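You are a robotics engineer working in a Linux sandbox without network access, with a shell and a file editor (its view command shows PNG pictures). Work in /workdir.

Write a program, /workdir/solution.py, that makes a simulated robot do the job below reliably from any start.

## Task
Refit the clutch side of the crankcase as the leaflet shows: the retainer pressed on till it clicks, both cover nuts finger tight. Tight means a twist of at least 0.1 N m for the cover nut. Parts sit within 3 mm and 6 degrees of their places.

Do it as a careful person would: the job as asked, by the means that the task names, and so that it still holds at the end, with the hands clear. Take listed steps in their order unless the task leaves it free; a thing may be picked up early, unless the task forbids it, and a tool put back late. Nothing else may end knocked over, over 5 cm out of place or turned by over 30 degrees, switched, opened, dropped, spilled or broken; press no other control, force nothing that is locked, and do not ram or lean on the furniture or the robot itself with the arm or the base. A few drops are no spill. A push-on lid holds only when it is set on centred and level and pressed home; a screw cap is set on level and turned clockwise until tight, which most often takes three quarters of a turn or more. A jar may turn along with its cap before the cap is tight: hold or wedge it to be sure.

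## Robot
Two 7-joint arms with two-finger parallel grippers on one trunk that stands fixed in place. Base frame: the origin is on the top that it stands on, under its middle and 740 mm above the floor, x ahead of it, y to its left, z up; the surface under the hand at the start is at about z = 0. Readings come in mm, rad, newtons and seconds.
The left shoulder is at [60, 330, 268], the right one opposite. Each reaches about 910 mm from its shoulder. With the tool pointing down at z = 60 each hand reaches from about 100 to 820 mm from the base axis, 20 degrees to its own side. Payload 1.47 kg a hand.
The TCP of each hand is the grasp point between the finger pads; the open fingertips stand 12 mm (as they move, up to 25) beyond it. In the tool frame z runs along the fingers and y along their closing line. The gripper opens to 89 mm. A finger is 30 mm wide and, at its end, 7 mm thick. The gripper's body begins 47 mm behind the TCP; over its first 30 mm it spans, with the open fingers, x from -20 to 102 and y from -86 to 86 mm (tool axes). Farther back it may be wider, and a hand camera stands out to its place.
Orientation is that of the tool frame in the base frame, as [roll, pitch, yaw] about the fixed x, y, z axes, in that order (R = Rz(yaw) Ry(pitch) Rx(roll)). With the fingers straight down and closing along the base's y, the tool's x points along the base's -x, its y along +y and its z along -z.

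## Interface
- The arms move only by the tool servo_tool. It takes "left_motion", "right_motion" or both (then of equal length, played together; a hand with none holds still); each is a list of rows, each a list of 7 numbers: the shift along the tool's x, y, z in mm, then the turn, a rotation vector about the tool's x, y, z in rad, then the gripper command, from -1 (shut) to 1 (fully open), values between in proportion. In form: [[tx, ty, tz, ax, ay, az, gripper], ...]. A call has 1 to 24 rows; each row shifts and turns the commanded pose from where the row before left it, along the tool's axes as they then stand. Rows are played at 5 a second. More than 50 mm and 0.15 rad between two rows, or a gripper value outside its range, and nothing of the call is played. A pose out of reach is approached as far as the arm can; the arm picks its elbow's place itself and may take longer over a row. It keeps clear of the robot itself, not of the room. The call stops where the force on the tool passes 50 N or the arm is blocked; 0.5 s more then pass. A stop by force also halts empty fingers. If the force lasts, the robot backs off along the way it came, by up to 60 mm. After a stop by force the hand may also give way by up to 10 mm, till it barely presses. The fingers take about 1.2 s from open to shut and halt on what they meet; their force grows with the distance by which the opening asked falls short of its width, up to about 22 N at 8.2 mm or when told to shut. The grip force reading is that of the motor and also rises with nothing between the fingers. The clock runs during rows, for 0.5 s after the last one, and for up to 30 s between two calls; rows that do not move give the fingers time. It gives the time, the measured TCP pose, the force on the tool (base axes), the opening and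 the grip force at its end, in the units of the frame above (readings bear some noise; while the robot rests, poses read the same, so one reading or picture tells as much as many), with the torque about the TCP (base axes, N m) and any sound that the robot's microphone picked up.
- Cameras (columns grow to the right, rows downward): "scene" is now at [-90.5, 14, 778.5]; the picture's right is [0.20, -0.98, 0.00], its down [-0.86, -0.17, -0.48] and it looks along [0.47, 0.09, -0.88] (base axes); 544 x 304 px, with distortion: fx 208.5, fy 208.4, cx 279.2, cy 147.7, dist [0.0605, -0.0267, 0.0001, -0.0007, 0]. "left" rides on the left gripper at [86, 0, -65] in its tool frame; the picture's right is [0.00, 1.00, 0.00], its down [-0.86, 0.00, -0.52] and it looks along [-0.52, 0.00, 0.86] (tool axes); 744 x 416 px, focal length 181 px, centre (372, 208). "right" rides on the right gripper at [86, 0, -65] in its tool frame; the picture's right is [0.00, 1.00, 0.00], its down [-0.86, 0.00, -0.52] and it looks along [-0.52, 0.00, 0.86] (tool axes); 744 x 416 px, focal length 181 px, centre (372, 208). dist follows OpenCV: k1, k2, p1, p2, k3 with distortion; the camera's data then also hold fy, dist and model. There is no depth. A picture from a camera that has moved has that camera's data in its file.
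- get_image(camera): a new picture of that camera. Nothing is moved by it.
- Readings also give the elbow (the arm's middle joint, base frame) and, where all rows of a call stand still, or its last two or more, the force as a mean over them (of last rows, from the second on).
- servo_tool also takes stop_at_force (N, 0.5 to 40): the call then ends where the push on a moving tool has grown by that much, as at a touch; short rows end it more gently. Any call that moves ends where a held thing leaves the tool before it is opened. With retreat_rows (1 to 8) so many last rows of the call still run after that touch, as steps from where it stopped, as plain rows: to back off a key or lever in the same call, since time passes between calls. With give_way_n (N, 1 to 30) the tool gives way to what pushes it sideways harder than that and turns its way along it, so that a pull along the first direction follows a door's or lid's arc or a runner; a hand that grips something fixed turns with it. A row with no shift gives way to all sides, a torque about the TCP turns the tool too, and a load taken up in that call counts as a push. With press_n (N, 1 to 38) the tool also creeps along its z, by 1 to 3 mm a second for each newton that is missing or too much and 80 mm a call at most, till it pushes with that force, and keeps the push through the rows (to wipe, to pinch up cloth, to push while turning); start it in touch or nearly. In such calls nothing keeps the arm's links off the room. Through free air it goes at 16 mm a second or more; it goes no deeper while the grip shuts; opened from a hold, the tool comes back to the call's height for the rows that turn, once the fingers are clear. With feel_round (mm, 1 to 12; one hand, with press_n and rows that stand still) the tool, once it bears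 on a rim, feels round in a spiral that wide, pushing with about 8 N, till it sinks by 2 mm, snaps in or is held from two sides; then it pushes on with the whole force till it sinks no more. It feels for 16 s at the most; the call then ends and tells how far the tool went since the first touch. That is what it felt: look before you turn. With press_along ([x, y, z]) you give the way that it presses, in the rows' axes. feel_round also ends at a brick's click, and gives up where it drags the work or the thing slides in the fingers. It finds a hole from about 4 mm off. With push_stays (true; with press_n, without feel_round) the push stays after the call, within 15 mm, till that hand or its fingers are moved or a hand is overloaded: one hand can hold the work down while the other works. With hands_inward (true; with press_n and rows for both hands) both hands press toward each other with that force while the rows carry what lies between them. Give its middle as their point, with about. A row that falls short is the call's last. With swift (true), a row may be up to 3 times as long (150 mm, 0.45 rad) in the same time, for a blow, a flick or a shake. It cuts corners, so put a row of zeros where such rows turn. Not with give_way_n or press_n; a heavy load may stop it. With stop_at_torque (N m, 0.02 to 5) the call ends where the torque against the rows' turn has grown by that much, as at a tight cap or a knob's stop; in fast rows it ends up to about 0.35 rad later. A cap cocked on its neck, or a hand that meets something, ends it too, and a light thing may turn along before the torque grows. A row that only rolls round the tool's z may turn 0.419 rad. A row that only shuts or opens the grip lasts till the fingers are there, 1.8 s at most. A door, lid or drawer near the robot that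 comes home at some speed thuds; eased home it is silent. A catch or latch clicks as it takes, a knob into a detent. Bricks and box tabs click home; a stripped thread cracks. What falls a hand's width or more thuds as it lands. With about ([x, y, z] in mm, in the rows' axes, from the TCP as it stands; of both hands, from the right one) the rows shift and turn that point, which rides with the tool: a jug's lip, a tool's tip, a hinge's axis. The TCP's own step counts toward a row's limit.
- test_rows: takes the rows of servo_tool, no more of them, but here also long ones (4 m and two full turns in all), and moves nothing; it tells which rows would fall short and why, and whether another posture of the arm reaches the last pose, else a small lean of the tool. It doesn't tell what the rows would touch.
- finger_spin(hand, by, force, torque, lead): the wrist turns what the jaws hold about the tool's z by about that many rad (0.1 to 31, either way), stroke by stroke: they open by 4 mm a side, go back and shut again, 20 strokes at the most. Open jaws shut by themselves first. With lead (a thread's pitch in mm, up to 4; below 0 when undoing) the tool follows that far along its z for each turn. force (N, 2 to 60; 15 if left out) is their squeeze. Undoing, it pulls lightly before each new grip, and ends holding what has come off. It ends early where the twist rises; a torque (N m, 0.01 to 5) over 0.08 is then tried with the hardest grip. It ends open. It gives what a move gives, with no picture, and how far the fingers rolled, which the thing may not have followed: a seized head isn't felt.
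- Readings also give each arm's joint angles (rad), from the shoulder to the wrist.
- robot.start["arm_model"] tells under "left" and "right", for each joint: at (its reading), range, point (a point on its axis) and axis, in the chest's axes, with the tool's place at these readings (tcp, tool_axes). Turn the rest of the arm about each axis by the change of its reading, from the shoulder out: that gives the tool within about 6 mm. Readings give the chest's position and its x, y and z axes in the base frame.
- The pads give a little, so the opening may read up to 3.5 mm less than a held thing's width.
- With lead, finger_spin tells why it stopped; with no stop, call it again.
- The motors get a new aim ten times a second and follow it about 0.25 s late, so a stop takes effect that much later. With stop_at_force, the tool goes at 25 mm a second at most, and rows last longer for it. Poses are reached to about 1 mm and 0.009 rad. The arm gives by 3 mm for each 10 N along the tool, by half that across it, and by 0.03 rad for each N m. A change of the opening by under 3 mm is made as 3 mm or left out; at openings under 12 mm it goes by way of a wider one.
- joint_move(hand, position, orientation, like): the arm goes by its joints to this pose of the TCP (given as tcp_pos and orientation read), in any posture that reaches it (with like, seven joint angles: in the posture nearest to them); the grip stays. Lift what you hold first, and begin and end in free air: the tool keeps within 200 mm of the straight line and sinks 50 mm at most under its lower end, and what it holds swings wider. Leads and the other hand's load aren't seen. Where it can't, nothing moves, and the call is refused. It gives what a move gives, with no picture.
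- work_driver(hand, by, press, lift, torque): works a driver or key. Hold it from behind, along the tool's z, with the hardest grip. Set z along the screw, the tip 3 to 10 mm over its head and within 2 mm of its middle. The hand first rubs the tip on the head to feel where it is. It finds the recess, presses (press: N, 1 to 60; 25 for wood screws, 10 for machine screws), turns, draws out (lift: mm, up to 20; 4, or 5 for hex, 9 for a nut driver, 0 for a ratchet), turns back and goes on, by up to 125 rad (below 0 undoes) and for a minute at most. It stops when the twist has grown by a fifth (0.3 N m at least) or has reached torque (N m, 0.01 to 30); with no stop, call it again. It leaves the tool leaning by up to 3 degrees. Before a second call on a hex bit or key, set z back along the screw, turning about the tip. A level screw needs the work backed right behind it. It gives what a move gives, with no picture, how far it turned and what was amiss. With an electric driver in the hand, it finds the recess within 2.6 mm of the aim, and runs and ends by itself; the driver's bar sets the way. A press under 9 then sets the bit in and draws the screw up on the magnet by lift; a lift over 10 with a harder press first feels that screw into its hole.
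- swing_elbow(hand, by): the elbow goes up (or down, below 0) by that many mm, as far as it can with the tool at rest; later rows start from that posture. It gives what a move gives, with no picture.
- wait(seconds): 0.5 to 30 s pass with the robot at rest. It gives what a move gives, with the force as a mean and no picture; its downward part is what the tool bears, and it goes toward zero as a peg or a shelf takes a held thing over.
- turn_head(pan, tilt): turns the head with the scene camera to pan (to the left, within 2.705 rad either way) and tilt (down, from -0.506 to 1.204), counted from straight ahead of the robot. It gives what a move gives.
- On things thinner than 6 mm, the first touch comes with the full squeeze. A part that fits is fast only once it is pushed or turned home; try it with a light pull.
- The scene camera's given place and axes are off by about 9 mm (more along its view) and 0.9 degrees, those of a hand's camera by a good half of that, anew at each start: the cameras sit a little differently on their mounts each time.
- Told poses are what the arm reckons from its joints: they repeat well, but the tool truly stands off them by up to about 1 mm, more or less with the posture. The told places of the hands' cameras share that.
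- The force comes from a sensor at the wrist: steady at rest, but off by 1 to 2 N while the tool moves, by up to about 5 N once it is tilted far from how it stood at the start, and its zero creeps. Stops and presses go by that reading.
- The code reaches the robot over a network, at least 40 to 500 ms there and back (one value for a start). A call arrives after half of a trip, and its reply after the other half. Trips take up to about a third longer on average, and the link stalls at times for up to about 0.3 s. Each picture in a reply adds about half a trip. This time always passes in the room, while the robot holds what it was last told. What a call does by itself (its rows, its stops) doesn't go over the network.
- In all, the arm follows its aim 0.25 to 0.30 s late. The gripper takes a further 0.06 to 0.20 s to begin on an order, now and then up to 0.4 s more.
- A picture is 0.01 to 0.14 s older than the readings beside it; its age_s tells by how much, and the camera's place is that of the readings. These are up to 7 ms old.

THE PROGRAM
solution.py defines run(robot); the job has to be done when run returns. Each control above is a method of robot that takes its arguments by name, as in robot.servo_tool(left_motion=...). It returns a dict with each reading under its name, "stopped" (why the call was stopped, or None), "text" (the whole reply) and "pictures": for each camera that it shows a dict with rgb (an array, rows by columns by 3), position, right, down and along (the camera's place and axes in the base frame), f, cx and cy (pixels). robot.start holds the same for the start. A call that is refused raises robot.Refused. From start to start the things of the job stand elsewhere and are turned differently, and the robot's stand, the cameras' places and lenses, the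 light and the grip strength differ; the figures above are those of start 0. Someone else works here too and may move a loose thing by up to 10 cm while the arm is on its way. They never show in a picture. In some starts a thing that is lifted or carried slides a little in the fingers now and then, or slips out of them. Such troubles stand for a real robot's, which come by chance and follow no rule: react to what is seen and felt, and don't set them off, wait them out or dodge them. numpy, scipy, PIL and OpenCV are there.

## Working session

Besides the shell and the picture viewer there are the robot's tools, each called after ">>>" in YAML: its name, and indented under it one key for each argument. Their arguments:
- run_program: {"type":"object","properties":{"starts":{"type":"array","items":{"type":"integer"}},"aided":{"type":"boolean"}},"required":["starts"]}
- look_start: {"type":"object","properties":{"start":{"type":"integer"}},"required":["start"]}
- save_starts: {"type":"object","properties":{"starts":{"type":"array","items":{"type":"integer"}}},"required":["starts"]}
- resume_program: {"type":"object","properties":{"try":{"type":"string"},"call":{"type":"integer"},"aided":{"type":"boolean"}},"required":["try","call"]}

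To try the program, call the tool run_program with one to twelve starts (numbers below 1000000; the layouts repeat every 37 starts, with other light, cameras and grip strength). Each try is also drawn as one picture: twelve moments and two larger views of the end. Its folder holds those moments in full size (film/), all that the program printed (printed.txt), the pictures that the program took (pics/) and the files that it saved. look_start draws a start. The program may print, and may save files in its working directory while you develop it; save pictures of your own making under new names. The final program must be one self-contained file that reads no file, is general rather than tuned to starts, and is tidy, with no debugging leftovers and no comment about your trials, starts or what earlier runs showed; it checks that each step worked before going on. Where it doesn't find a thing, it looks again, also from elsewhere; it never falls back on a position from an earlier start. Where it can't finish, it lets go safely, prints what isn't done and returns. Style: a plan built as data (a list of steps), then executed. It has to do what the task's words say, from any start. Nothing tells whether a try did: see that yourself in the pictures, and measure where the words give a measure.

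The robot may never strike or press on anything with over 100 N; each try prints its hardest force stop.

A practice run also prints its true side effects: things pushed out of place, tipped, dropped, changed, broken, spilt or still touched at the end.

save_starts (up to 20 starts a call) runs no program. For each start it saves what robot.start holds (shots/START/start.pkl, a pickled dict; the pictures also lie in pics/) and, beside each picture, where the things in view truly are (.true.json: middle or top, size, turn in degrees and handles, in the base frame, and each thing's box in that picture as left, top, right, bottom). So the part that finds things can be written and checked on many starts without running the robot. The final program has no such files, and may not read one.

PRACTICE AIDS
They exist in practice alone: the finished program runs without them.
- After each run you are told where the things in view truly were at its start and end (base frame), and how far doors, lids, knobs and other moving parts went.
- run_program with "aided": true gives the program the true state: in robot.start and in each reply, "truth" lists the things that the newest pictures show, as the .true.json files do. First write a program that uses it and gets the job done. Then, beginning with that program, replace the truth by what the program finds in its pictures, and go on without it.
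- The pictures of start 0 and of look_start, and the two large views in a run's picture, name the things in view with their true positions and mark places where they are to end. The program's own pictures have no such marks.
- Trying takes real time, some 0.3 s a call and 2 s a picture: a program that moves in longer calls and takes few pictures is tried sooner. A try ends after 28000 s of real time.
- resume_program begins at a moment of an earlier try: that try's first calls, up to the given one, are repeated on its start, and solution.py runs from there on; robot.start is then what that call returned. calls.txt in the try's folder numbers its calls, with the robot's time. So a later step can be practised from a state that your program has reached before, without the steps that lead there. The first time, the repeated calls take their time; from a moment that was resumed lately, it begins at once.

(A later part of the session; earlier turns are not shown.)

>>> run_program:
  starts: [1085,1086,1087,1088,1089,1090,1091,1092]

```text
start 1085: the program ran to its end; ended at 682 s after 229 calls; force stops 0; side effects: none; picture: runs/078_start1085/film.png
truly, at the start (base frame, mm): needle bearing middle [707.0, 521.0, 17.0], turned 41.0 degrees; clutch drum middle [444.0, 617.0, 13.0], turned -39.0 degrees; rim sprocket middle [406.0, 520.0, 4.0], turned 121.0 degrees; steel side plate middle [190.0, 234.0, 23.0], turned -111.0 degrees; sprocket cover middle [434.0, -11.0, 18.0], turned 0.0 degrees; push-on retainer middle [756.0, 511.0, 15.0], turned -58.0 degrees; cover nut middle [231.0, 375.0, 6.0], turned -56.0 degrees; cover nut middle [413.0, 155.0, 6.0], turned -169.0 degrees; narrow parts board middle [175.0, 193.0, 11.0], turned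 -111.0 degrees; square parts board middle [667.0, 538.0, 8.0], turned -131.0 degrees; clutch leaflet middle [702.0, 249.0, 133.0], turned -131.0 degrees
truly, at the end (base frame, mm): needle bearing middle [465.0, 390.0, 74.0], turned 48.0 degrees; clutch drum middle [465.0, 390.0, 68.0], turned -76.0 degrees; rim sprocket middle [465.0, 389.0, 73.0], turned 105.0 degrees; steel side plate middle [190.0, 234.0, 23.0], turned -111.0 degrees; sprocket cover middle [434.0, -11.0, 18.0], turned 0.0 degrees; push-on retainer middle [614.0, 303.0, 9.0], turned 102.0 degrees; cover nut middle [413.0, 155.0, 6.0], turned -169.0 degrees
retainer pressed on: it slipped out of the fingers
retainer pressed on: no grip on it is in reach
retainer pressed on: no grip on it is in reach
retainer pressed on: no grip on it is in reach
retainer pressed on: no grip on it is in reach
retainer pressed on: no grip on it is in reach
retainer pressed on: no grip on it is in reach
retainer pressed on: no grip on it is in reach
Not done: retainer pressed on; side plate on the studs; cover on the studs; first cover nut tight; second cover nut tight

start 1086: the program ran to its end; ended at 882 s after 292 calls; force stops 0; side effects: none; picture: runs/078_start1086/film.png
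truly, at the start (base frame, mm): needle bearing middle [632.0, 716.0, 7.0], turned 133.0 degrees; clutch drum middle [610.0, 319.0, 13.0], turned -23.0 degrees; rim sprocket middle [422.0, 564.0, 4.0], turned 75.0 degrees; steel side plate middle [178.0, 265.0, 23.0], turned -137.0 degrees; sprocket cover middle [230.0, 115.0, 18.0], turned -144.0 degrees; push-on retainer middle [410.0, 255.0, 13.0], turned -140.0 degrees; cover nut middle [494.0, 186.0, 6.0], turned 66.0 degrees; cover nut middle [337.0, 436.0, 6.0], turned 163.0 degrees; narrow parts board middle [146.0, 235.0, 11.0], turned -137.0 degrees; clutch leaflet middle [739.0, 191.0, 133.0], turned -128.0 degrees
truly, at the end (base frame, mm): steel side plate middle [401.0, 326.0, 71.0], turned -134.0 degrees; sprocket cover middle [441.0, 364.0, 89.0], turned -135.0 degrees; cover nut middle [387.0, 313.0, 101.0], turned 72.0 degrees; cover nut middle [416.0, 341.0, 101.0], turned 73.0 degrees; narrow parts board middle [146.0, 235.0, 11.0], turned -137.0 degrees; clutch leaflet middle [739.0, 191.0, 133.0], turned -128.0 degrees; square parts board middle [624.0, 528.0, 8.0], turned -135.0 degrees
All is fitted and checked.

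start 1087: the program ran to its end; ended at 829 s after 274 calls; force stops 0; side effects: none; picture: runs/078_start1087/film.png
truly, at the start (base frame, mm): needle bearing middle [706.0, 426.0, 7.0], turned 35.0 degrees; clutch drum middle [410.0, 538.0, 13.0], turned -27.0 degrees; rim sprocket middle [770.0, 447.0, 4.0], turned 173.0 degrees; steel side plate middle [244.0, 324.0, 23.0], turned -111.0 degrees; sprocket cover middle [367.0, 33.0, 18.0], turned 152.0 degrees; push-on retainer middle [333.0, 429.0, 5.0], turned 60.0 degrees; cover nut middle [427.0, 255.0, 14.0], turned 31.0 degrees; cover nut middle [177.0, 145.0, 6.0], turned -73.0 degrees; narrow parts board middle [228.0, 283.0, 11.0], turned -111.0 degrees; clutch leaflet middle [692.0, 167.0, 133.0], turned -134.0 degrees; square parts board middle [624.0, 528.0, 8.0], turned -135.0 degrees
truly, at the end (base frame, mm): sprocket cover middle [440.0, 364.0, 89.0], turned -135.0 degrees; cover nut middle [387.0, 313.0, 101.0], turned 71.0 degrees; cover nut middle [416.0, 341.0, 101.0], turned -46.0 degrees; narrow parts board middle [228.0, 283.0, 11.0], turned -111.0 degrees; clutch leaflet middle [692.0, 167.0, 133.0], turned -134.0 degrees; square parts board middle [624.0, 528.0, 8.0], turned -135.0 degrees
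All is fitted and checked.

start 1088: the program ran to its end; ended at 1257 s after 487 calls; force stops 0; side effects: none; picture: runs/078_start1088/film.png
truly, at the start (base frame, mm): needle bearing middle [570.0, 218.0, 7.0], turned 1.0 degrees; clutch drum middle [430.0, 586.0, 18.0], turned -115.0 degrees; rim sprocket middle [525.0, 427.0, 14.0], turned 71.0 degrees; steel side plate middle [154.0, 197.0, 23.0], turned -155.0 degrees; sprocket cover middle [193.0, -97.0, 18.0], turned 43.0 degrees; push-on retainer middle [307.0, 390.0, 5.0], turned -7.0 degrees; cover nut middle [459.0, 156.0, 6.0], turned 102.0 degrees; cover nut middle [228.0, 305.0, 6.0], turned 55.0 degrees; clutch leaflet middle [558.0, 6.0, 133.0], turned -138.0 degrees; square parts board middle [520.0, 520.0, 8.0], turned -113.0 degrees; narrow parts board middle [115.0, 178.0, 11.0], turned -155.0 degrees
truly, at the end (base frame, mm): steel side plate middle [330.0, 255.0, 71.0], turned -136.0 degrees; sprocket cover middle [371.0, 293.0, 89.0], turned -135.0 degrees; cover nut middle [345.0, 270.0, 101.0], turned 120.0 degrees; cover nut middle [317.0, 242.0, 101.0], turned -61.0 degrees; narrow parts board middle [115.0, 178.0, 11.0], turned -155.0 degrees; clutch leaflet middle [558.0, 6.0, 133.0], turned -138.0 degrees; square parts board middle [520.0, 520.0, 8.0], turned -113.0 degrees
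rim sprocket on the splines: the rim sprocket does not sit right
rim sprocket on the splines: the clutch drum does not sit right
All is fitted and checked.

start 1089: the program ran to its end; ended at 814 s after 286 calls; force stops 0; side effects: none; picture: runs/078_start1089/film.png
truly, at the start (base frame, mm): needle bearing middle [644.0, 302.0, 7.0], turned -69.0 degrees; clutch drum middle [359.0, 427.0, 13.0], turned 20.0 degrees; rim sprocket middle [749.0, 442.0, 4.0], turned -101.0 degrees; steel side plate middle [234.0, 270.0, 23.0], turned -161.0 degrees; sprocket cover middle [344.0, -13.0, 18.0], turned -49.0 degrees; push-on retainer middle [387.0, 161.0, 5.0], turned -5.0 degrees; cover nut middle [457.0, 107.0, 6.0], turned 87.0 degrees; cover nut middle [362.0, 120.0, 6.0], turned -90.0 degrees; clutch leaflet middle [733.0, 176.0, 133.0], turned -136.0 degrees; narrow parts board middle [192.0, 256.0, 11.0], turned -161.0 degrees
truly, at the end (base frame, mm): steel side plate middle [401.0, 326.0, 71.0], turned -135.0 degrees; sprocket cover middle [441.0, 364.0, 89.0], turned -135.0 degrees; cover nut middle [416.0, 341.0, 101.0], turned 131.0 degrees; cover nut middle [387.0, 313.0, 101.0], turned -49.0 degrees; narrow parts board middle [193.0, 256.0, 11.0], turned -161.0 degrees; square parts board middle [624.0, 528.0, 8.0], turned -135.0 degrees; clutch leaflet middle [733.0, 176.0, 133.0], turned -136.0 degrees
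All is fitted and checked.

start 1090: the program ran to its end; ended at 1493 s after 725 calls; force stops 0; side effects: none; picture: runs/078_start1090/film.png
truly, at the start (base frame, mm): needle bearing middle [670.0, 319.0, 7.0], turned -171.0 degrees; clutch drum middle [554.0, 451.0, 22.0], turned -17.0 degrees; rim sprocket middle [739.0, 509.0, 11.0], turned -42.0 degrees; steel side plate middle [170.0, 272.0, 23.0], turned -137.0 degrees; sprocket cover middle [228.0, 45.0, 18.0], turned 6.0 degrees; push-on retainer middle [670.0, 419.0, 5.0], turned -145.0 degrees; cover nut middle [335.0, 409.0, 6.0], turned 91.0 degrees; cover nut middle [532.0, 251.0, 6.0], turned 69.0 degrees; square parts board middle [624.0, 528.0, 8.0], turned -135.0 degrees
truly, at the end (base frame, mm): clutch drum middle [464.0, 390.0, 68.0], turned -9.0 degrees; rim sprocket middle [465.0, 391.0, 73.0], turned 112.0 degrees; steel side plate middle [205.0, 211.0, 7.0], turned -136.0 degrees; sprocket cover middle [228.0, 45.0, 18.0], turned 6.0 degrees; push-on retainer middle [465.0, 390.0, 86.0], turned -88.0 degrees; cover nut middle [335.0, 409.0, 6.0], turned 91.0 degrees
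side plate on the studs: the fingers missed it
side plate on the studs: something is in the fingers' way
side plate on the studs: something is in the fingers' way
side plate on the studs: the side plate is nowhere to be seen
side plate on the studs: the side plate is nowhere to be seen
Not done: side plate on the studs; cover on the studs; first cover nut tight; second cover nut tight

start 1091: the program ran to its end; ended at 893 s after 312 calls; force stops 0; side effects: none; picture: runs/078_start1091/film.png
truly, at the start (base frame, mm): needle bearing middle [789.0, 494.0, 7.0], turned 118.0 degrees; clutch drum middle [827.0, 596.0, 13.0], turned 128.0 degrees; rim sprocket middle [715.0, 517.0, 4.0], turned -78.0 degrees; steel side plate middle [322.0, 296.0, 23.0], turned -129.0 degrees; sprocket cover middle [473.0, 85.0, 18.0], turned 43.0 degrees; push-on retainer middle [698.0, 588.0, 15.0], turned -93.0 degrees; cover nut middle [339.0, 467.0, 6.0], turned -47.0 degrees; cover nut middle [283.0, 413.0, 6.0], turned 50.0 degrees; narrow parts board middle [294.0, 262.0, 11.0], turned -129.0 degrees
truly, at the end (base frame, mm): sprocket cover middle [512.0, 435.0, 89.0], turned -135.0 degrees; cover nut middle [458.0, 383.0, 101.0], turned -95.0 degrees; cover nut middle [486.0, 412.0, 101.0], turned 27.0 degrees; narrow parts board middle [294.0, 262.0, 11.0], turned -129.0 degrees; square parts board middle [636.0, 638.0, 8.0], turned -131.0 degrees; clutch leaflet middle [823.0, 292.0, 133.0], turned -124.0 degrees
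All is fitted and checked.

start 1092: the program ran to its end; ended at 1012 s after 310 calls; force stops 0; side effects: none; picture: runs/078_start1092/film.png
truly, at the start (base frame, mm): needle bearing middle [375.0, 472.0, 7.0], turned 137.0 degrees; clutch drum middle [750.0, 572.0, 23.0], turned -28.0 degrees; rim sprocket middle [607.0, 522.0, 11.0], turned -142.0 degrees; steel side plate middle [314.0, 282.0, 23.0], turned -139.0 degrees; sprocket cover middle [369.0, 125.0, 18.0], turned -127.0 degrees; push-on retainer middle [376.0, 572.0, 5.0], turned -151.0 degrees; cover nut middle [304.0, 484.0, 6.0], turned -112.0 degrees; cover nut middle [211.0, 463.0, 6.0], turned -61.0 degrees; clutch leaflet middle [656.0, 106.0, 133.0], turned -129.0 degrees; narrow parts board middle [280.0, 253.0, 11.0], turned -139.0 degrees
truly, at the end (base frame, mm): sprocket cover middle [512.0, 435.0, 89.0], turned -135.0 degrees; cover nut middle [486.0, 412.0, 101.0], turned -150.0 degrees; cover nut middle [458.0, 383.0, 101.0], turned -109.0 degrees; narrow parts board middle [280.0, 253.0, 11.0], turned -139.0 degrees; clutch leaflet middle [656.0, 106.0, 133.0], turned -129.0 degrees; square parts board middle [777.0, 549.0, 8.0], turned -132.0 degrees
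All is fitted and checked.
```

```bash
cd /workdir/runs; for r in 077_* 078_*; do echo $r $(grep -c finger_spin $r/calls.txt) $(tail -1 $r/printed.txt); done
```

```text
077_start1078 7 All is fitted and checked.
077_start1079 8 All is fitted and checked.
077_start1080 8 All is fitted and checked.
077_start1081 7 All is fitted and checked.
077_start1082 8 All is fitted and checked.
077_start1083 7 All is fitted and checked.
077_start1084 8 All is fitted and checked.
077_start1136 8 All is fitted and checked.
078_start1085 0 Not done: retainer pressed on; side plate on the studs; cover on the studs; first cover nut tight; second cover nut tight
078_start1086 8 All is fitted and checked.
078_start1087 8 All is fitted and checked.
078_start1088 6 All is fitted and checked.
078_start1089 7 All is fitted and checked.
078_start1090 0 Not done: side plate on the studs; cover on the studs; first cover nut tight; second cover nut tight
078_start1091 8 All is fitted and checked.
078_start1092 8 All is fitted and checked.
```

View /workdir/runs/078_start1090/film.png

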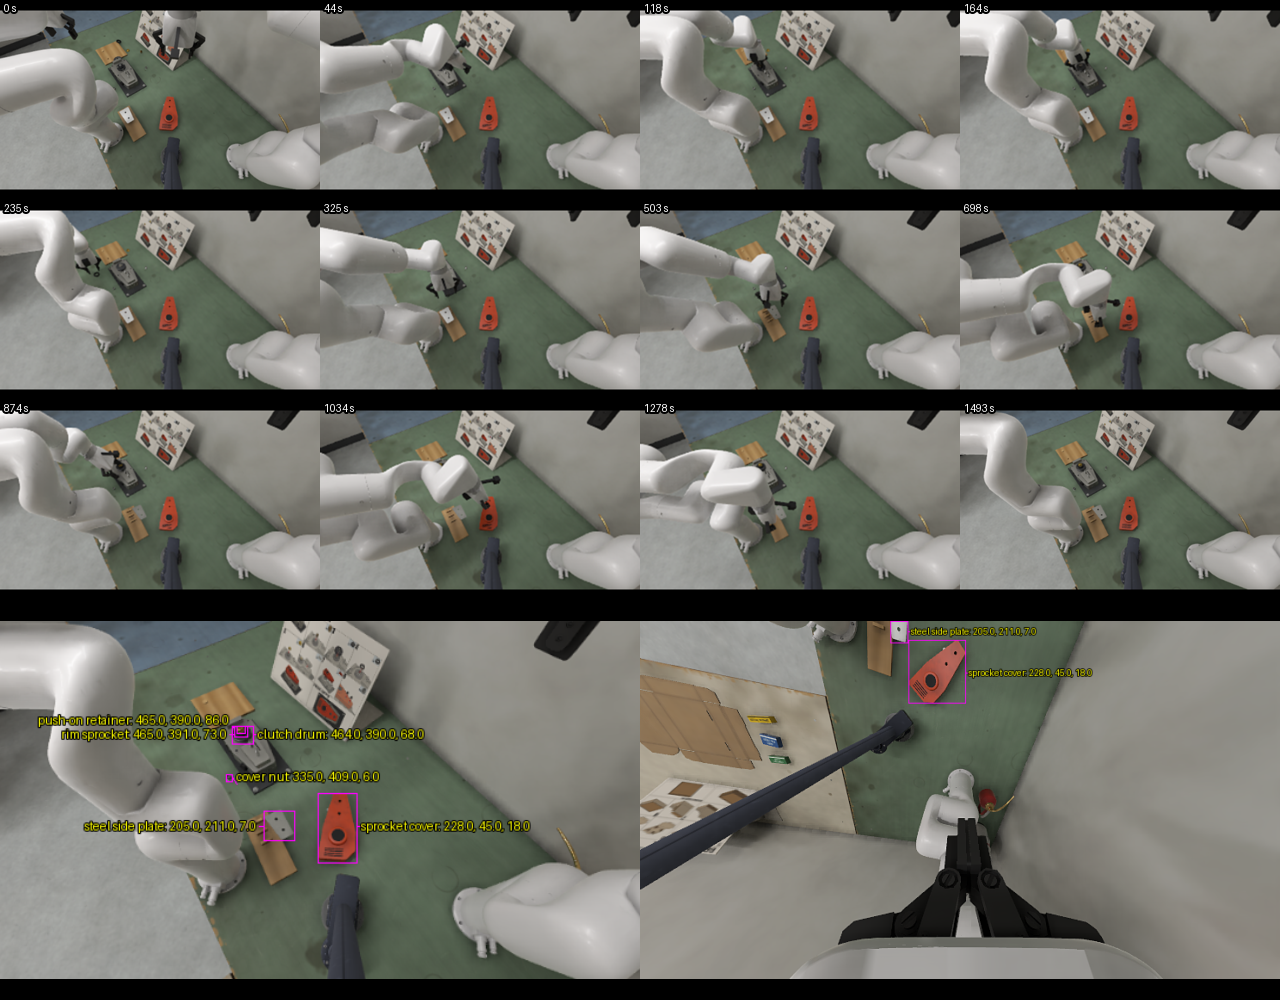

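View /workdir/runs/078_start1085/film.png

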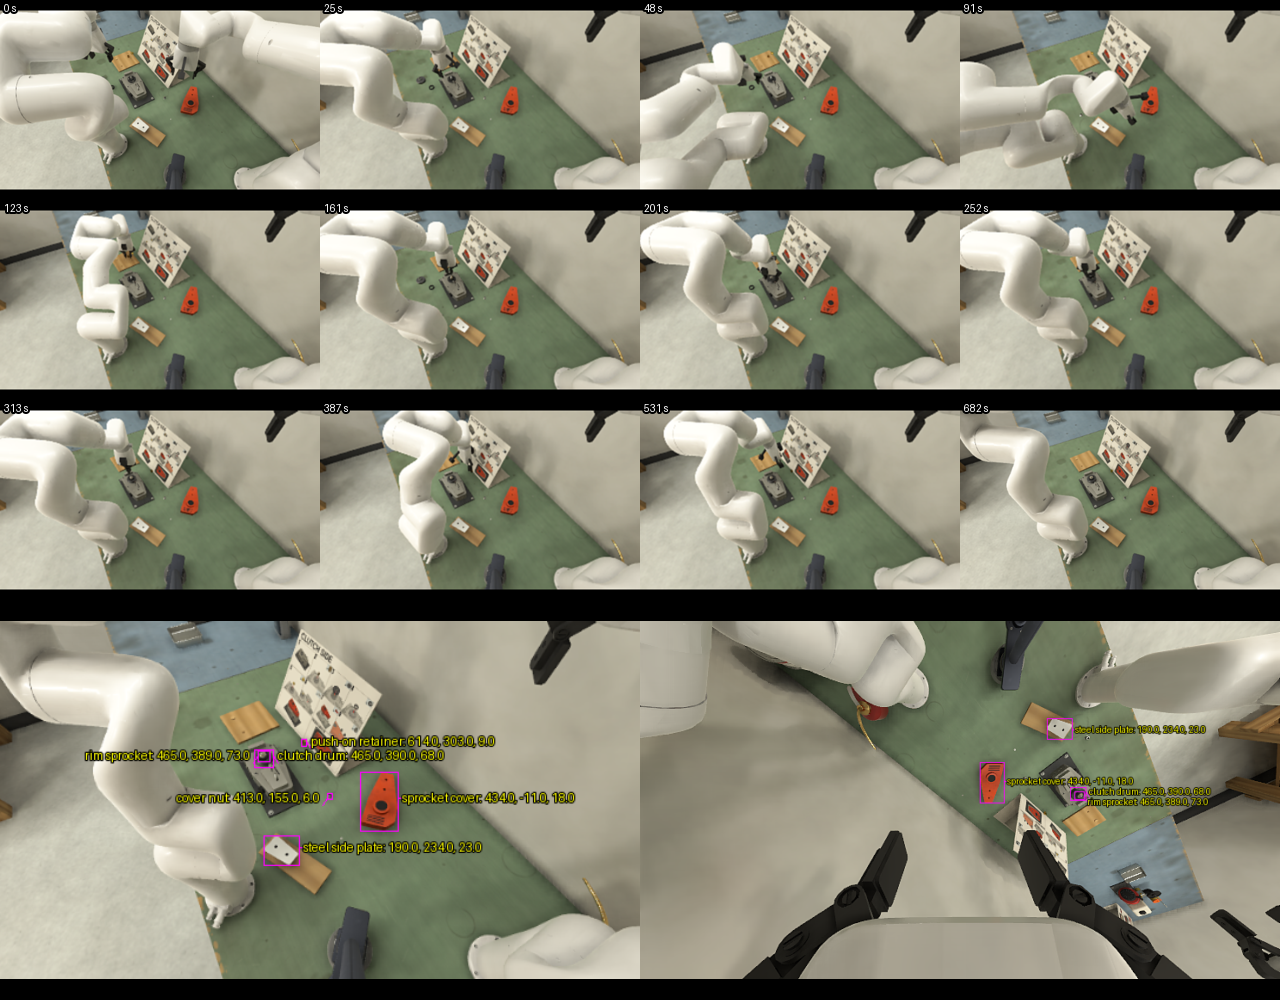

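```bash
cd /workdir/dev; cat p9_grip.py | grep -v '#dbg'
```

```text
from p8_bench import *
#---
# ---------------------------------------------------------------- how to grip

EASY_LEANS = -0.6, 1.15                      # the least and the most of the tool, at the bench
FAR_LEANS = -0.78, 1.42                      # likewise, for a part that needs them
LEVEL = 0.05                                 # a part that tilts less than this counts as level
UPTURNED = 2.0                               # and one that tilts more than this as upside down
DETOUR = 4.0                                 # the cost of setting a part down to grip it anew
JAW_PLAY = 14.0                              # by which the open fingers are wider than the part
TAIL, TAIL_WIDTH = np.array([113.0, 0, 11]), 57.0                    # where the upturned cover is gripped
HANGING = frame((35, 0, 185), (0, -np.pi / 2, 0)) @ frame(-TAIL)     # its pose if it swings down as it is hoisted
LAID_DOWN = frame((37, 0, 0))                                        # and when it has been turned over
TIP_OVER = 1.95                                                      # the turn that takes it past upright


@dataclass(eq=False)
class Load:
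    part: Part
    held: np.ndarray                         # the part's pose in the tool's frame
    width: float
    swings: tuple = ()                       # other such poses that its weight may turn it to

    def outline(self):
        return np.vstack([carry(held, self.part.hull) for held in (self.held, *self.swings)])

    def leans(self):
        """Leans of the tool at which the part can be set down, each with the tilt that it leaves."""
        level = self.part.righting(np.arctan2(self.held[0, 2], -self.held[2, 2]))
        easy, far = np.clip(level, *EASY_LEANS), np.clip(level, *FAR_LEANS)
        tool = pointing_down((0, 0, 0), 0, far)
        lowest = carry(tool @ self.held, self.part.corners)[:, 2].min()
        needed = abs(level - easy) > 0.7 and carry(tool, body_points(self.width))[:, 2].min() > lowest + 5
        return [(lean, abs(level - lean)) for lean in ([easy, far] if needed else [easy])]


@dataclass(eq=False)
class Grip:
    held: np.ndarray
    width: float                             # of the part where the fingers meet it
    opening: float                           # of the fingers before they close
    spare: float                             # how much higher the fingers would still hold it
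    scrapes: bool                            # whether they have to bear on the ground as they close
    direct: bool                             # whether the part can go straight to its seat


def bite(part, leans, asides, depths):
    """For each grip: the share of the part's flank between the pads, and whether they reach its skirt."""
    half, foot, top = part.flanks
    radius, rim = part.skirt

    def covered(across, up, margin):
        x = np.outer(np.cos(leans), across) + np.outer(np.sin(leans), up) - asides[:, None]
        z = np.outer(np.sin(leans), across) - np.outer(np.cos(leans), up) - depths[:, None]
        return (np.abs(x) < 15 + margin) & (z < margin)

    across, up = np.meshgrid(np.linspace(-half, half, 5), (np.arange(10) - 4.5) / 10 * (top - foot))
    chord = np.linspace(-1, 1, 9) * np.sqrt(max(radius ** 2 - part.width ** 2 / 4, 0))
    skirt = covered(chord, np.full(9, rim - (foot + top) / 2), 0.9).any(1) & (radius > 0)
    return covered(across.ravel(), up.ravel(), 0).mean(1), skirt


def grips_on(part, pose):
    """Tool poses in the part's frame that grip its flanks, with their widths, spare depths and costs."""
    half, foot, top = part.flanks
    tilted = tilt_of(pose) > LEVEL
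    free = not part.closing or (tilted and part.small)
    ways = heading(pose[2]) * tilted + np.arange(12) * np.pi / 12 if free else part.closing
    turns = [(way + side, lean) for way in ways for side in (np.pi / 2, -np.pi / 2) for lean in np.arange(-18, 24) * 0.15]
    frames = np.array([pointing_down(UP * (foot + top) / 2, *turn) for turn in turns])
    world = pose @ frames
    lean, roll = np.arctan2(world[:, 2, 0], -world[:, 2, 2]), np.abs(world[:, 2, 1])
    usable = np.flatnonzero((lean > FAR_LEANS[0]) & (lean < EASY_LEANS[1]) & (roll < (0.55 if part.oblong else 0.2)))
    k, aside, depth = np.reshape(np.meshgrid(usable, (0, -5, 5, -10, 10), np.arange(-3, 11.0)), (3, -1))
    k = k.astype(int)
    against = np.array(turns)[k, 1]
    share, skirt = bite(part, against, aside, depth)
    spare = sum(bite(part, against, aside, depth - less)[0] > 0.25 for less in range(1, 8))
    widths = np.where(skirt, 2 * part.skirt[0], part.width)
    righting = part.righting(against)
    costs = (3 * (1 - share) + np.abs(aside) / 8 + 1.2 * np.abs(lean[k]) + 4 * roll[k] + 2 * skirt
             + 8 * np.abs(righting - np.clip(righting, *EASY_LEANS))
             + 0.1 * np.abs(depth - (top - foot) / 2 - 1.5) + 0.8 * np.maximum(5.5 - depth - (top - foot) / 2, 0))
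    keep = (share > 0.25) & (widths < 70)
    grips = frames[k][keep]
    tips = np.array([tip_reach(width) for width in widths[keep]])
    grips[:, :3, 3] += grips[:, :3, 0] * aside[keep, None] + grips[:, :3, 2] * (depth[keep] - tips)[:, None]
    return grips, widths[keep], spare[keep], costs[keep]


def lies_flat(part, pose, ground):
    """Whether it is the thin plate, with no room for the fingertips under its edge."""
    return part is PLATE and ground.gap(carry(pose, [(0, 27, 0), (0, -27, 0)]), 0) < 4.5


def pinches_on(part):
    """Likewise for the plate where it lies flat: the fingertips' corners slide in along the ground."""
    yaws, leans = np.reshape(np.meshgrid((0, np.pi), (-0.55, 0.55, 0.75, 0.95)), (2, -1))
    grips = np.array([pointing_down((0, 0, 0), yaw, lean) @ frame((15 * np.sign(lean), 0, -tip_reach(part.width)))
                      for yaw, lean in zip(yaws, leans)])
    return grips, np.full(len(grips), part.width), np.full(len(grips), 4), 2 * np.abs(leans - 0.7)


def on_its_back(part, pose):
    return part is COVER and tilt_of(pose) > UPTURNED


@lru_cache
def turnovers():
    """Pairs of ways for the tool, from the upturned cover's tail, with x toward its nose. On the first it is
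    hoisted; on the second it is tipped past upright, and laid down about its nose, turning between the pads."""
    def way(side, stops):
        corners = [pointing_down((ahead, 0, up), np.pi * (side > 0), side * pitch) @ frame(-18 * UP)
                   for ahead, up, pitch in stops]
        return np.array(corners[:1] + [tool for a, b in zip(corners, corners[1:]) for tool in straight(a, b, 20)])

    def down(side, first):
        arc = [(176 * np.cos(slope) - 22, 176 * np.sin(slope) + 12, pitch)
               for slope, pitch in np.linspace((1.1, first + TIP_OVER), (0.2, 0.7 + 0.2 * side), 10)]
        return way(side, [(35, 199, first), (35, 199, first + TIP_OVER), *arc])

    return [(way(side, [(0, 0, first), (35, 185, first)]), down(side, first))
            for side, first in ((-1, -0.9), (-1, -0.6), (1, -0.55), (-1, -0.3), (1, -0.3))]


@lru_cache
def touches():
    """Poses at which the shut fingertips rest on the origin, with their costs."""
    tools, costs = [], []
    for yaw, lean, roll in product(np.arange(36) * np.pi / 18, np.arange(-3, 7) * 0.2, np.arange(-2, 3) * 0.2):
        tool = pointing_down((0, 0, 0), yaw, lean) @ frame(turn=(roll, 0, 0))
        for x in [-15 * np.sign(lean)] if lean else (0, -11, 11):
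            tools.append(shifted(tool, -tool[:3, :3] @ (x, -7 * np.sign(roll and tool[2, 1]), tip_reach(0))))
            costs.append(abs(x) / 15 + abs(lean) + 3 * abs(roll))
    return np.array(tools), np.array(costs)


def shoves_for(part, pose, room, shoulder):
    """Level shifts along which the part can slide, those that end most in the open first."""
    shifts = np.array([(*shift, 0) for length in (25, 45, 80, 120) for shift in polygon(length, 16)])
    way = carry(pose, part.corners) + np.linspace(0.2, 1, 12)[:, None, None, None] * shifts[:, None]
    climb = np.maximum(room.height(way) - way[..., 2] - 2, 0).mean((0, 2))
    ends = carry(pose, part.middle) + shifts[:, None] + ring_of(part.size[1] / 2 + 12, 0)
    walled = np.minimum(room.height(ends, 3), 50).mean(1)
    cramped = np.maximum(170 - norm((ends.mean(1) - shoulder)[:, :2]), 0)
    costs = walled / 10 + norm(shifts) / 100 + 4 * climb + cramped / 15
    return np.array([shifts[k] for k in np.argsort(costs) if climb[k] < 0.7 and cramped[k] < 60][:20])


def drags(part, pose, shift, room):
    """Strokes that take the part along under the fingertips: tool poses by stage, and costs."""
    middle, heights = carry(pose, part.middle), carry(pose, part.corners)[:, 2]
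    tools, costs = touches()
    tools = shifted(tools, np.r_[middle[:2], np.percentile(heights, 50 if part is PLATE else 85)])
    sunk = UP * (room.height(middle + shift) - heights.min())
    return [tools, shifted(tools, shift / 2), shifted(tools, shift + sunk / 2)], costs


def pushes(part, pose, shift, room):
    """Strokes that push the part from behind, with the fingertips on the ground; likewise."""
    middle, corners = carry(pose, part.middle), carry(pose, part.corners)
    way, across = shift / norm(shift), np.cross(UP, shift) / norm(shift)
    tools, costs = (np.concatenate([each] * 3) for each in touches())
    tips, aside = carry_all(tools, finger_points(0)), np.repeat((0, -5, 5), len(tools) // 3)
    low = tips[..., 2] < min(np.ptp(corners[:, 2]), 8)
    lead = np.where(tips[..., 2] < np.ptp(corners[:, 2]), tips @ way, 0).max(1)
    starts = (middle - np.outer(lead + ((middle - corners) @ way).max() + 3, way)
              + np.outer(aside - (tips @ across * low).sum(1) / low.sum(1), across)) * (1, 1, 0)
    spots = starts + np.linspace(0, 1, 6)[:, None, None] * shift
    heights = spots[..., 2] = np.array([1 - room.gap(tips + spot[:, None], 0) for spot in spots])
    bites = (heights[0] < corners[:, 2].max() - min(4, part.size[2] / 4)) & (heights[0] > corners[:, 2].min() - 8)
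    smooth = (np.diff(heights, axis=0) < 0.5).all(0)
    return [shifted(tools, spot) for spot in spots], np.where(bites & smooth, costs + lead / 15 + np.abs(aside) / 5, np.inf)
```

```bash
cd /workdir/dev; sed -n 124,400p p8_bench.py | grep -v '#dbg'; ls ../runs/078_start1090/pics | grep png | tr '\n' ' '
```

```text
    def survey(self, side, shots=()):
        spots = [carry(self.case, (x, 110 * side * (-1) ** k, 0)) for k, x in enumerate(SURVEY)]
        return self.look_over(spots, 270, shots)

    def look_over(self, spots, height, shots=()):
        shots = list(shots) + [overview(self.hand, self.room, spot, height) for spot in spots]
        return TopView(self.case, self.ground, self.green, [shot for shot in shots if shot])

    def sightings(self, view, part, taken, most):
        spots = [spot for spot in view.spots(part, taken, self.ground) if not self.is_fixture(part, spot[1])]
        return [pose for pose in view.sightings(part, spots[:most], self.ground)
                if not self.is_fixture(part, carry(pose, part.middle))]

    def leads(self, part, last):
        """Places to look for a part at: where it last was, near there, then anywhere."""
        def sighted(view, most):
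            return [carry(pose, part.middle) for pose in self.sightings(view, part, self.bulky(), 2 * most)[:most]]

        def combed(view, around, radius):
            support = Room({name: thing for name, thing in self.room.things.items()
                            if name in self.ground.things or name in self.loose and not name.part.small})
            weak = []
            for score, pose in view.comb(part, around, radius, support) if part is not COVER else ():
                middle = carry(pose, part.middle)
                if score < 0.15 or self.is_fixture(part, middle):
                    continue
                if score > min(self.sure_from(part, pose), SURE):
                    yield middle
                else:
                    weak.append((score, middle))
            yield from (middle for _, middle in sorted(weak, key=lambda match: -match[0])[:2])

        most = 4 if part.small else 2
        if last is not None:
            spot = carry(last, part.middle)
            yield spot
            view = self.look_over(np.c_[polygon(75, 3, spot[:2]), np.zeros(3)], 170 + 0.4 * spot[2])
            yield from sighted(view, most // 2)
            yield from combed(view, spot, 100)
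            yield from sighted(view, most)
        yield from sighted(self.view, most)
        self.view = self.survey(-1)
        yield from sighted(self.view, 2 * most)
        view = self.look_over(carry(self.case, np.c_[BASE_PLATE * (0.8, 1.3), np.zeros(4)]), 190)
        yield from combed(view, carry(self.case, (45, 0, 0)), 170)
        self.view = self.survey(1)
        yield from sighted(self.view, 2 * most)

    def is_fixture(self, part, spot):
        """Whether what looks like a small part is a bolt, a fitted nut or a piece of an arm's foot."""
        heads = [pose[:3, 3] for shape, pose in self.ground.things.values() if shape is NUT.shape]
        heads += list(carry(self.case, np.c_[BOLTS, np.zeros(4)]))
        places = [(head, 9) for head in heads] + [(hand.shoulder, 95) for hand in self.hands]
        return part.small and any(norm((spot - place)[:2]) < radius for place, radius in places)

    def bulky(self):
        """The room without its small loose parts."""
        return self.room.without(*[step for step in self.loose if step.part.small])

    def bare_spots(self, outlines):
        """Spots on the bare bench; and how far each outline, put at each spot, stays from other things."""
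        points = self.view.points
        bare = ndimage.binary_closing(self.view.green, np.ones((3, 3))) & (self.room.height(points) == 0)
        clear = ndimage.distance_transform_edt(bare) * CELL
        spots = points[::14, ::14][clear[::14, ::14] > 30]
        cells = (spots[:, None] + np.array(outlines)[:, None] - points[0, 0]) @ self.case[:3, :2] / CELL
        return spots, ndimage.map_coordinates(clear, np.moveaxis(cells, -1, 0), order=0).min(-1)

    def sure_from(self, part, pose):
        """The likeness that proves a part; less for one on its side on the bare bench, which it mirrors."""
        middle = carry(pose, part.middle)
        lying = part.small and abs(pose[2, 2]) < 0.4 and middle[2] < 11.5 and not self.bulky().height(middle)
        return SURE + 0.1 * part.oblong - 0.11 * lying

    def is_bare_pad(self, part, pose, shots):
        """Whether what looks like the side plate is the pad itself, whose slot the plate would hide."""
        on_pad = part is PLATE and norm(pose[:3, 3] - carry(self.case, (90, 0, 72))) < 28
        return on_pad and agreement(PAD_SLOT, self.case, shots, square_of_shifts(1, 0.5)).max() > 0.35

    def inspect(self, part, spot):
        """The part's pose and the close pictures that show it, or None if it is not at the spot."""
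        shots, reach = [], max(9, part.reach / 3)
        while len(shots) < 2 and (shot := close_up(self.hand, self.room, spot, shots, 165 if part is COVER else 115)):
            shots.append(shot)
            score, pose = match_part(part, spot, shots, self.ground, reach)
            if score < 0.55 * self.sure_from(part, pose) or likeness(part, pose, [shot]) < 0.4 * score:
                return None
        if not shots or score < self.sure_from(part, pose) or self.is_bare_pad(part, pose, shots):
            return None
        spot = carry(pose, part.middle)
        rivals = [other for other in PARTS if other is not part and other.small and part.small]
        if any(match_part(other, spot, shots, self.ground, 4.5)[0] > score for other in rivals):
            return None
        return None if self.is_fixture(part, spot) else (pose, shots)

    def locate(self, step):
        """The pose of a part for the step, with the close pictures that show it."""
        part, last, empty = step.part, self.loose.get(step), []
        self.lay(step, None)
        for spot in self.leads(part, last):
            if sum(norm(spot - tried) < 8 for tried in empty) > 1:
                continue
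            self.lay(step, part.resting(spot - UP * part.middle[2], np.eye(3) if last is None else last[:3, :3]))
            found = self.inspect(part, spot)
            self.lay(step, None)
            if found:
                for other, pose in list(self.loose.items()):
                    if other.part.small and norm(carry(pose, other.part.middle) - carry(found[0], part.middle)) < 10:
                        self.lay(other, last if other.part is part else None)
                self.lay(step, found[0])
                return found
            empty.append(spot)
        self.lay(step, last)
        raise Setback(f"the {part.name} is nowhere to be seen")
000_left.png 000_right.png 000_scene.png 006_left.png 008_left.png 011_left.png 015_left.png 018_left.png 022_left.png 025_left.png 029_left.png 032_left.png 036_left.png 041_left.png 045_left.png 049_left.png 055_left.png 060_left.png 069_left.png 078_left.png 082_left.png 085_left.png 091_left.png 096_left.png 103_left.png 111_left.png 115_left.png 118_left.png 124_left.png 137_left.png 140_left.png 144_left.png 149_left.png 154_left.png 163_left.png 170_left.png 175_left.png 179_left.png 185_left.png 189_left.png 197_left.png 206_left.png 210_left.png 243_left.png 248_left.png 252_left.png 255_left.png 258_left.png 262_left.png 266_left.png 276_left.png 279_left.png 283_left.png 287_left.png 291_left.png 294_left.png 298_left.png 308_left.png 313_left.png 318_left.png 331_left.png 336_left.png 340_left.png 355_left.png 358_left.png 363_left.png 387_left.png 390_left.png 395_left.png 412_left.png 417_left.png 422_left.png 427_left.png 431_left.png 435_left.png 440_left.png 444_left.png 448_left.png 451_left.png 455_left.png 458_left.png 462_left.png 466_left.png 471_left.png 487_left.png 491_left.png 494_left.png 498_left.png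 501_left.png 504_left.png 508_left.png 513_left.png 516_left.png 521_left.png 525_left.png 528_left.png 531_left.png 534_left.png 538_left.png 542_left.png 545_left.png 549_left.png 553_left.png 556_left.png 572_left.png 577_left.png 596_left.png 599_left.png 604_left.png 620_left.png 626_left.png 631_left.png 635_left.png 639_left.png 643_left.png 647_left.png 652_left.png 656_left.png 660_left.png 664_left.png 668_left.png 672_left.png 676_left.png 694_left.png 697_left.png 700_left.png 704_left.png 707_left.png 710_left.png 714_left.png 718_left.png 721_left.png 726_left.png 729_left.png 733_left.png 736_left.png 740_left.png 743_left.png 746_left.png 749_left.png 752_left.png 756_left.png 772_left.png 775_left.png 778_left.png 
```

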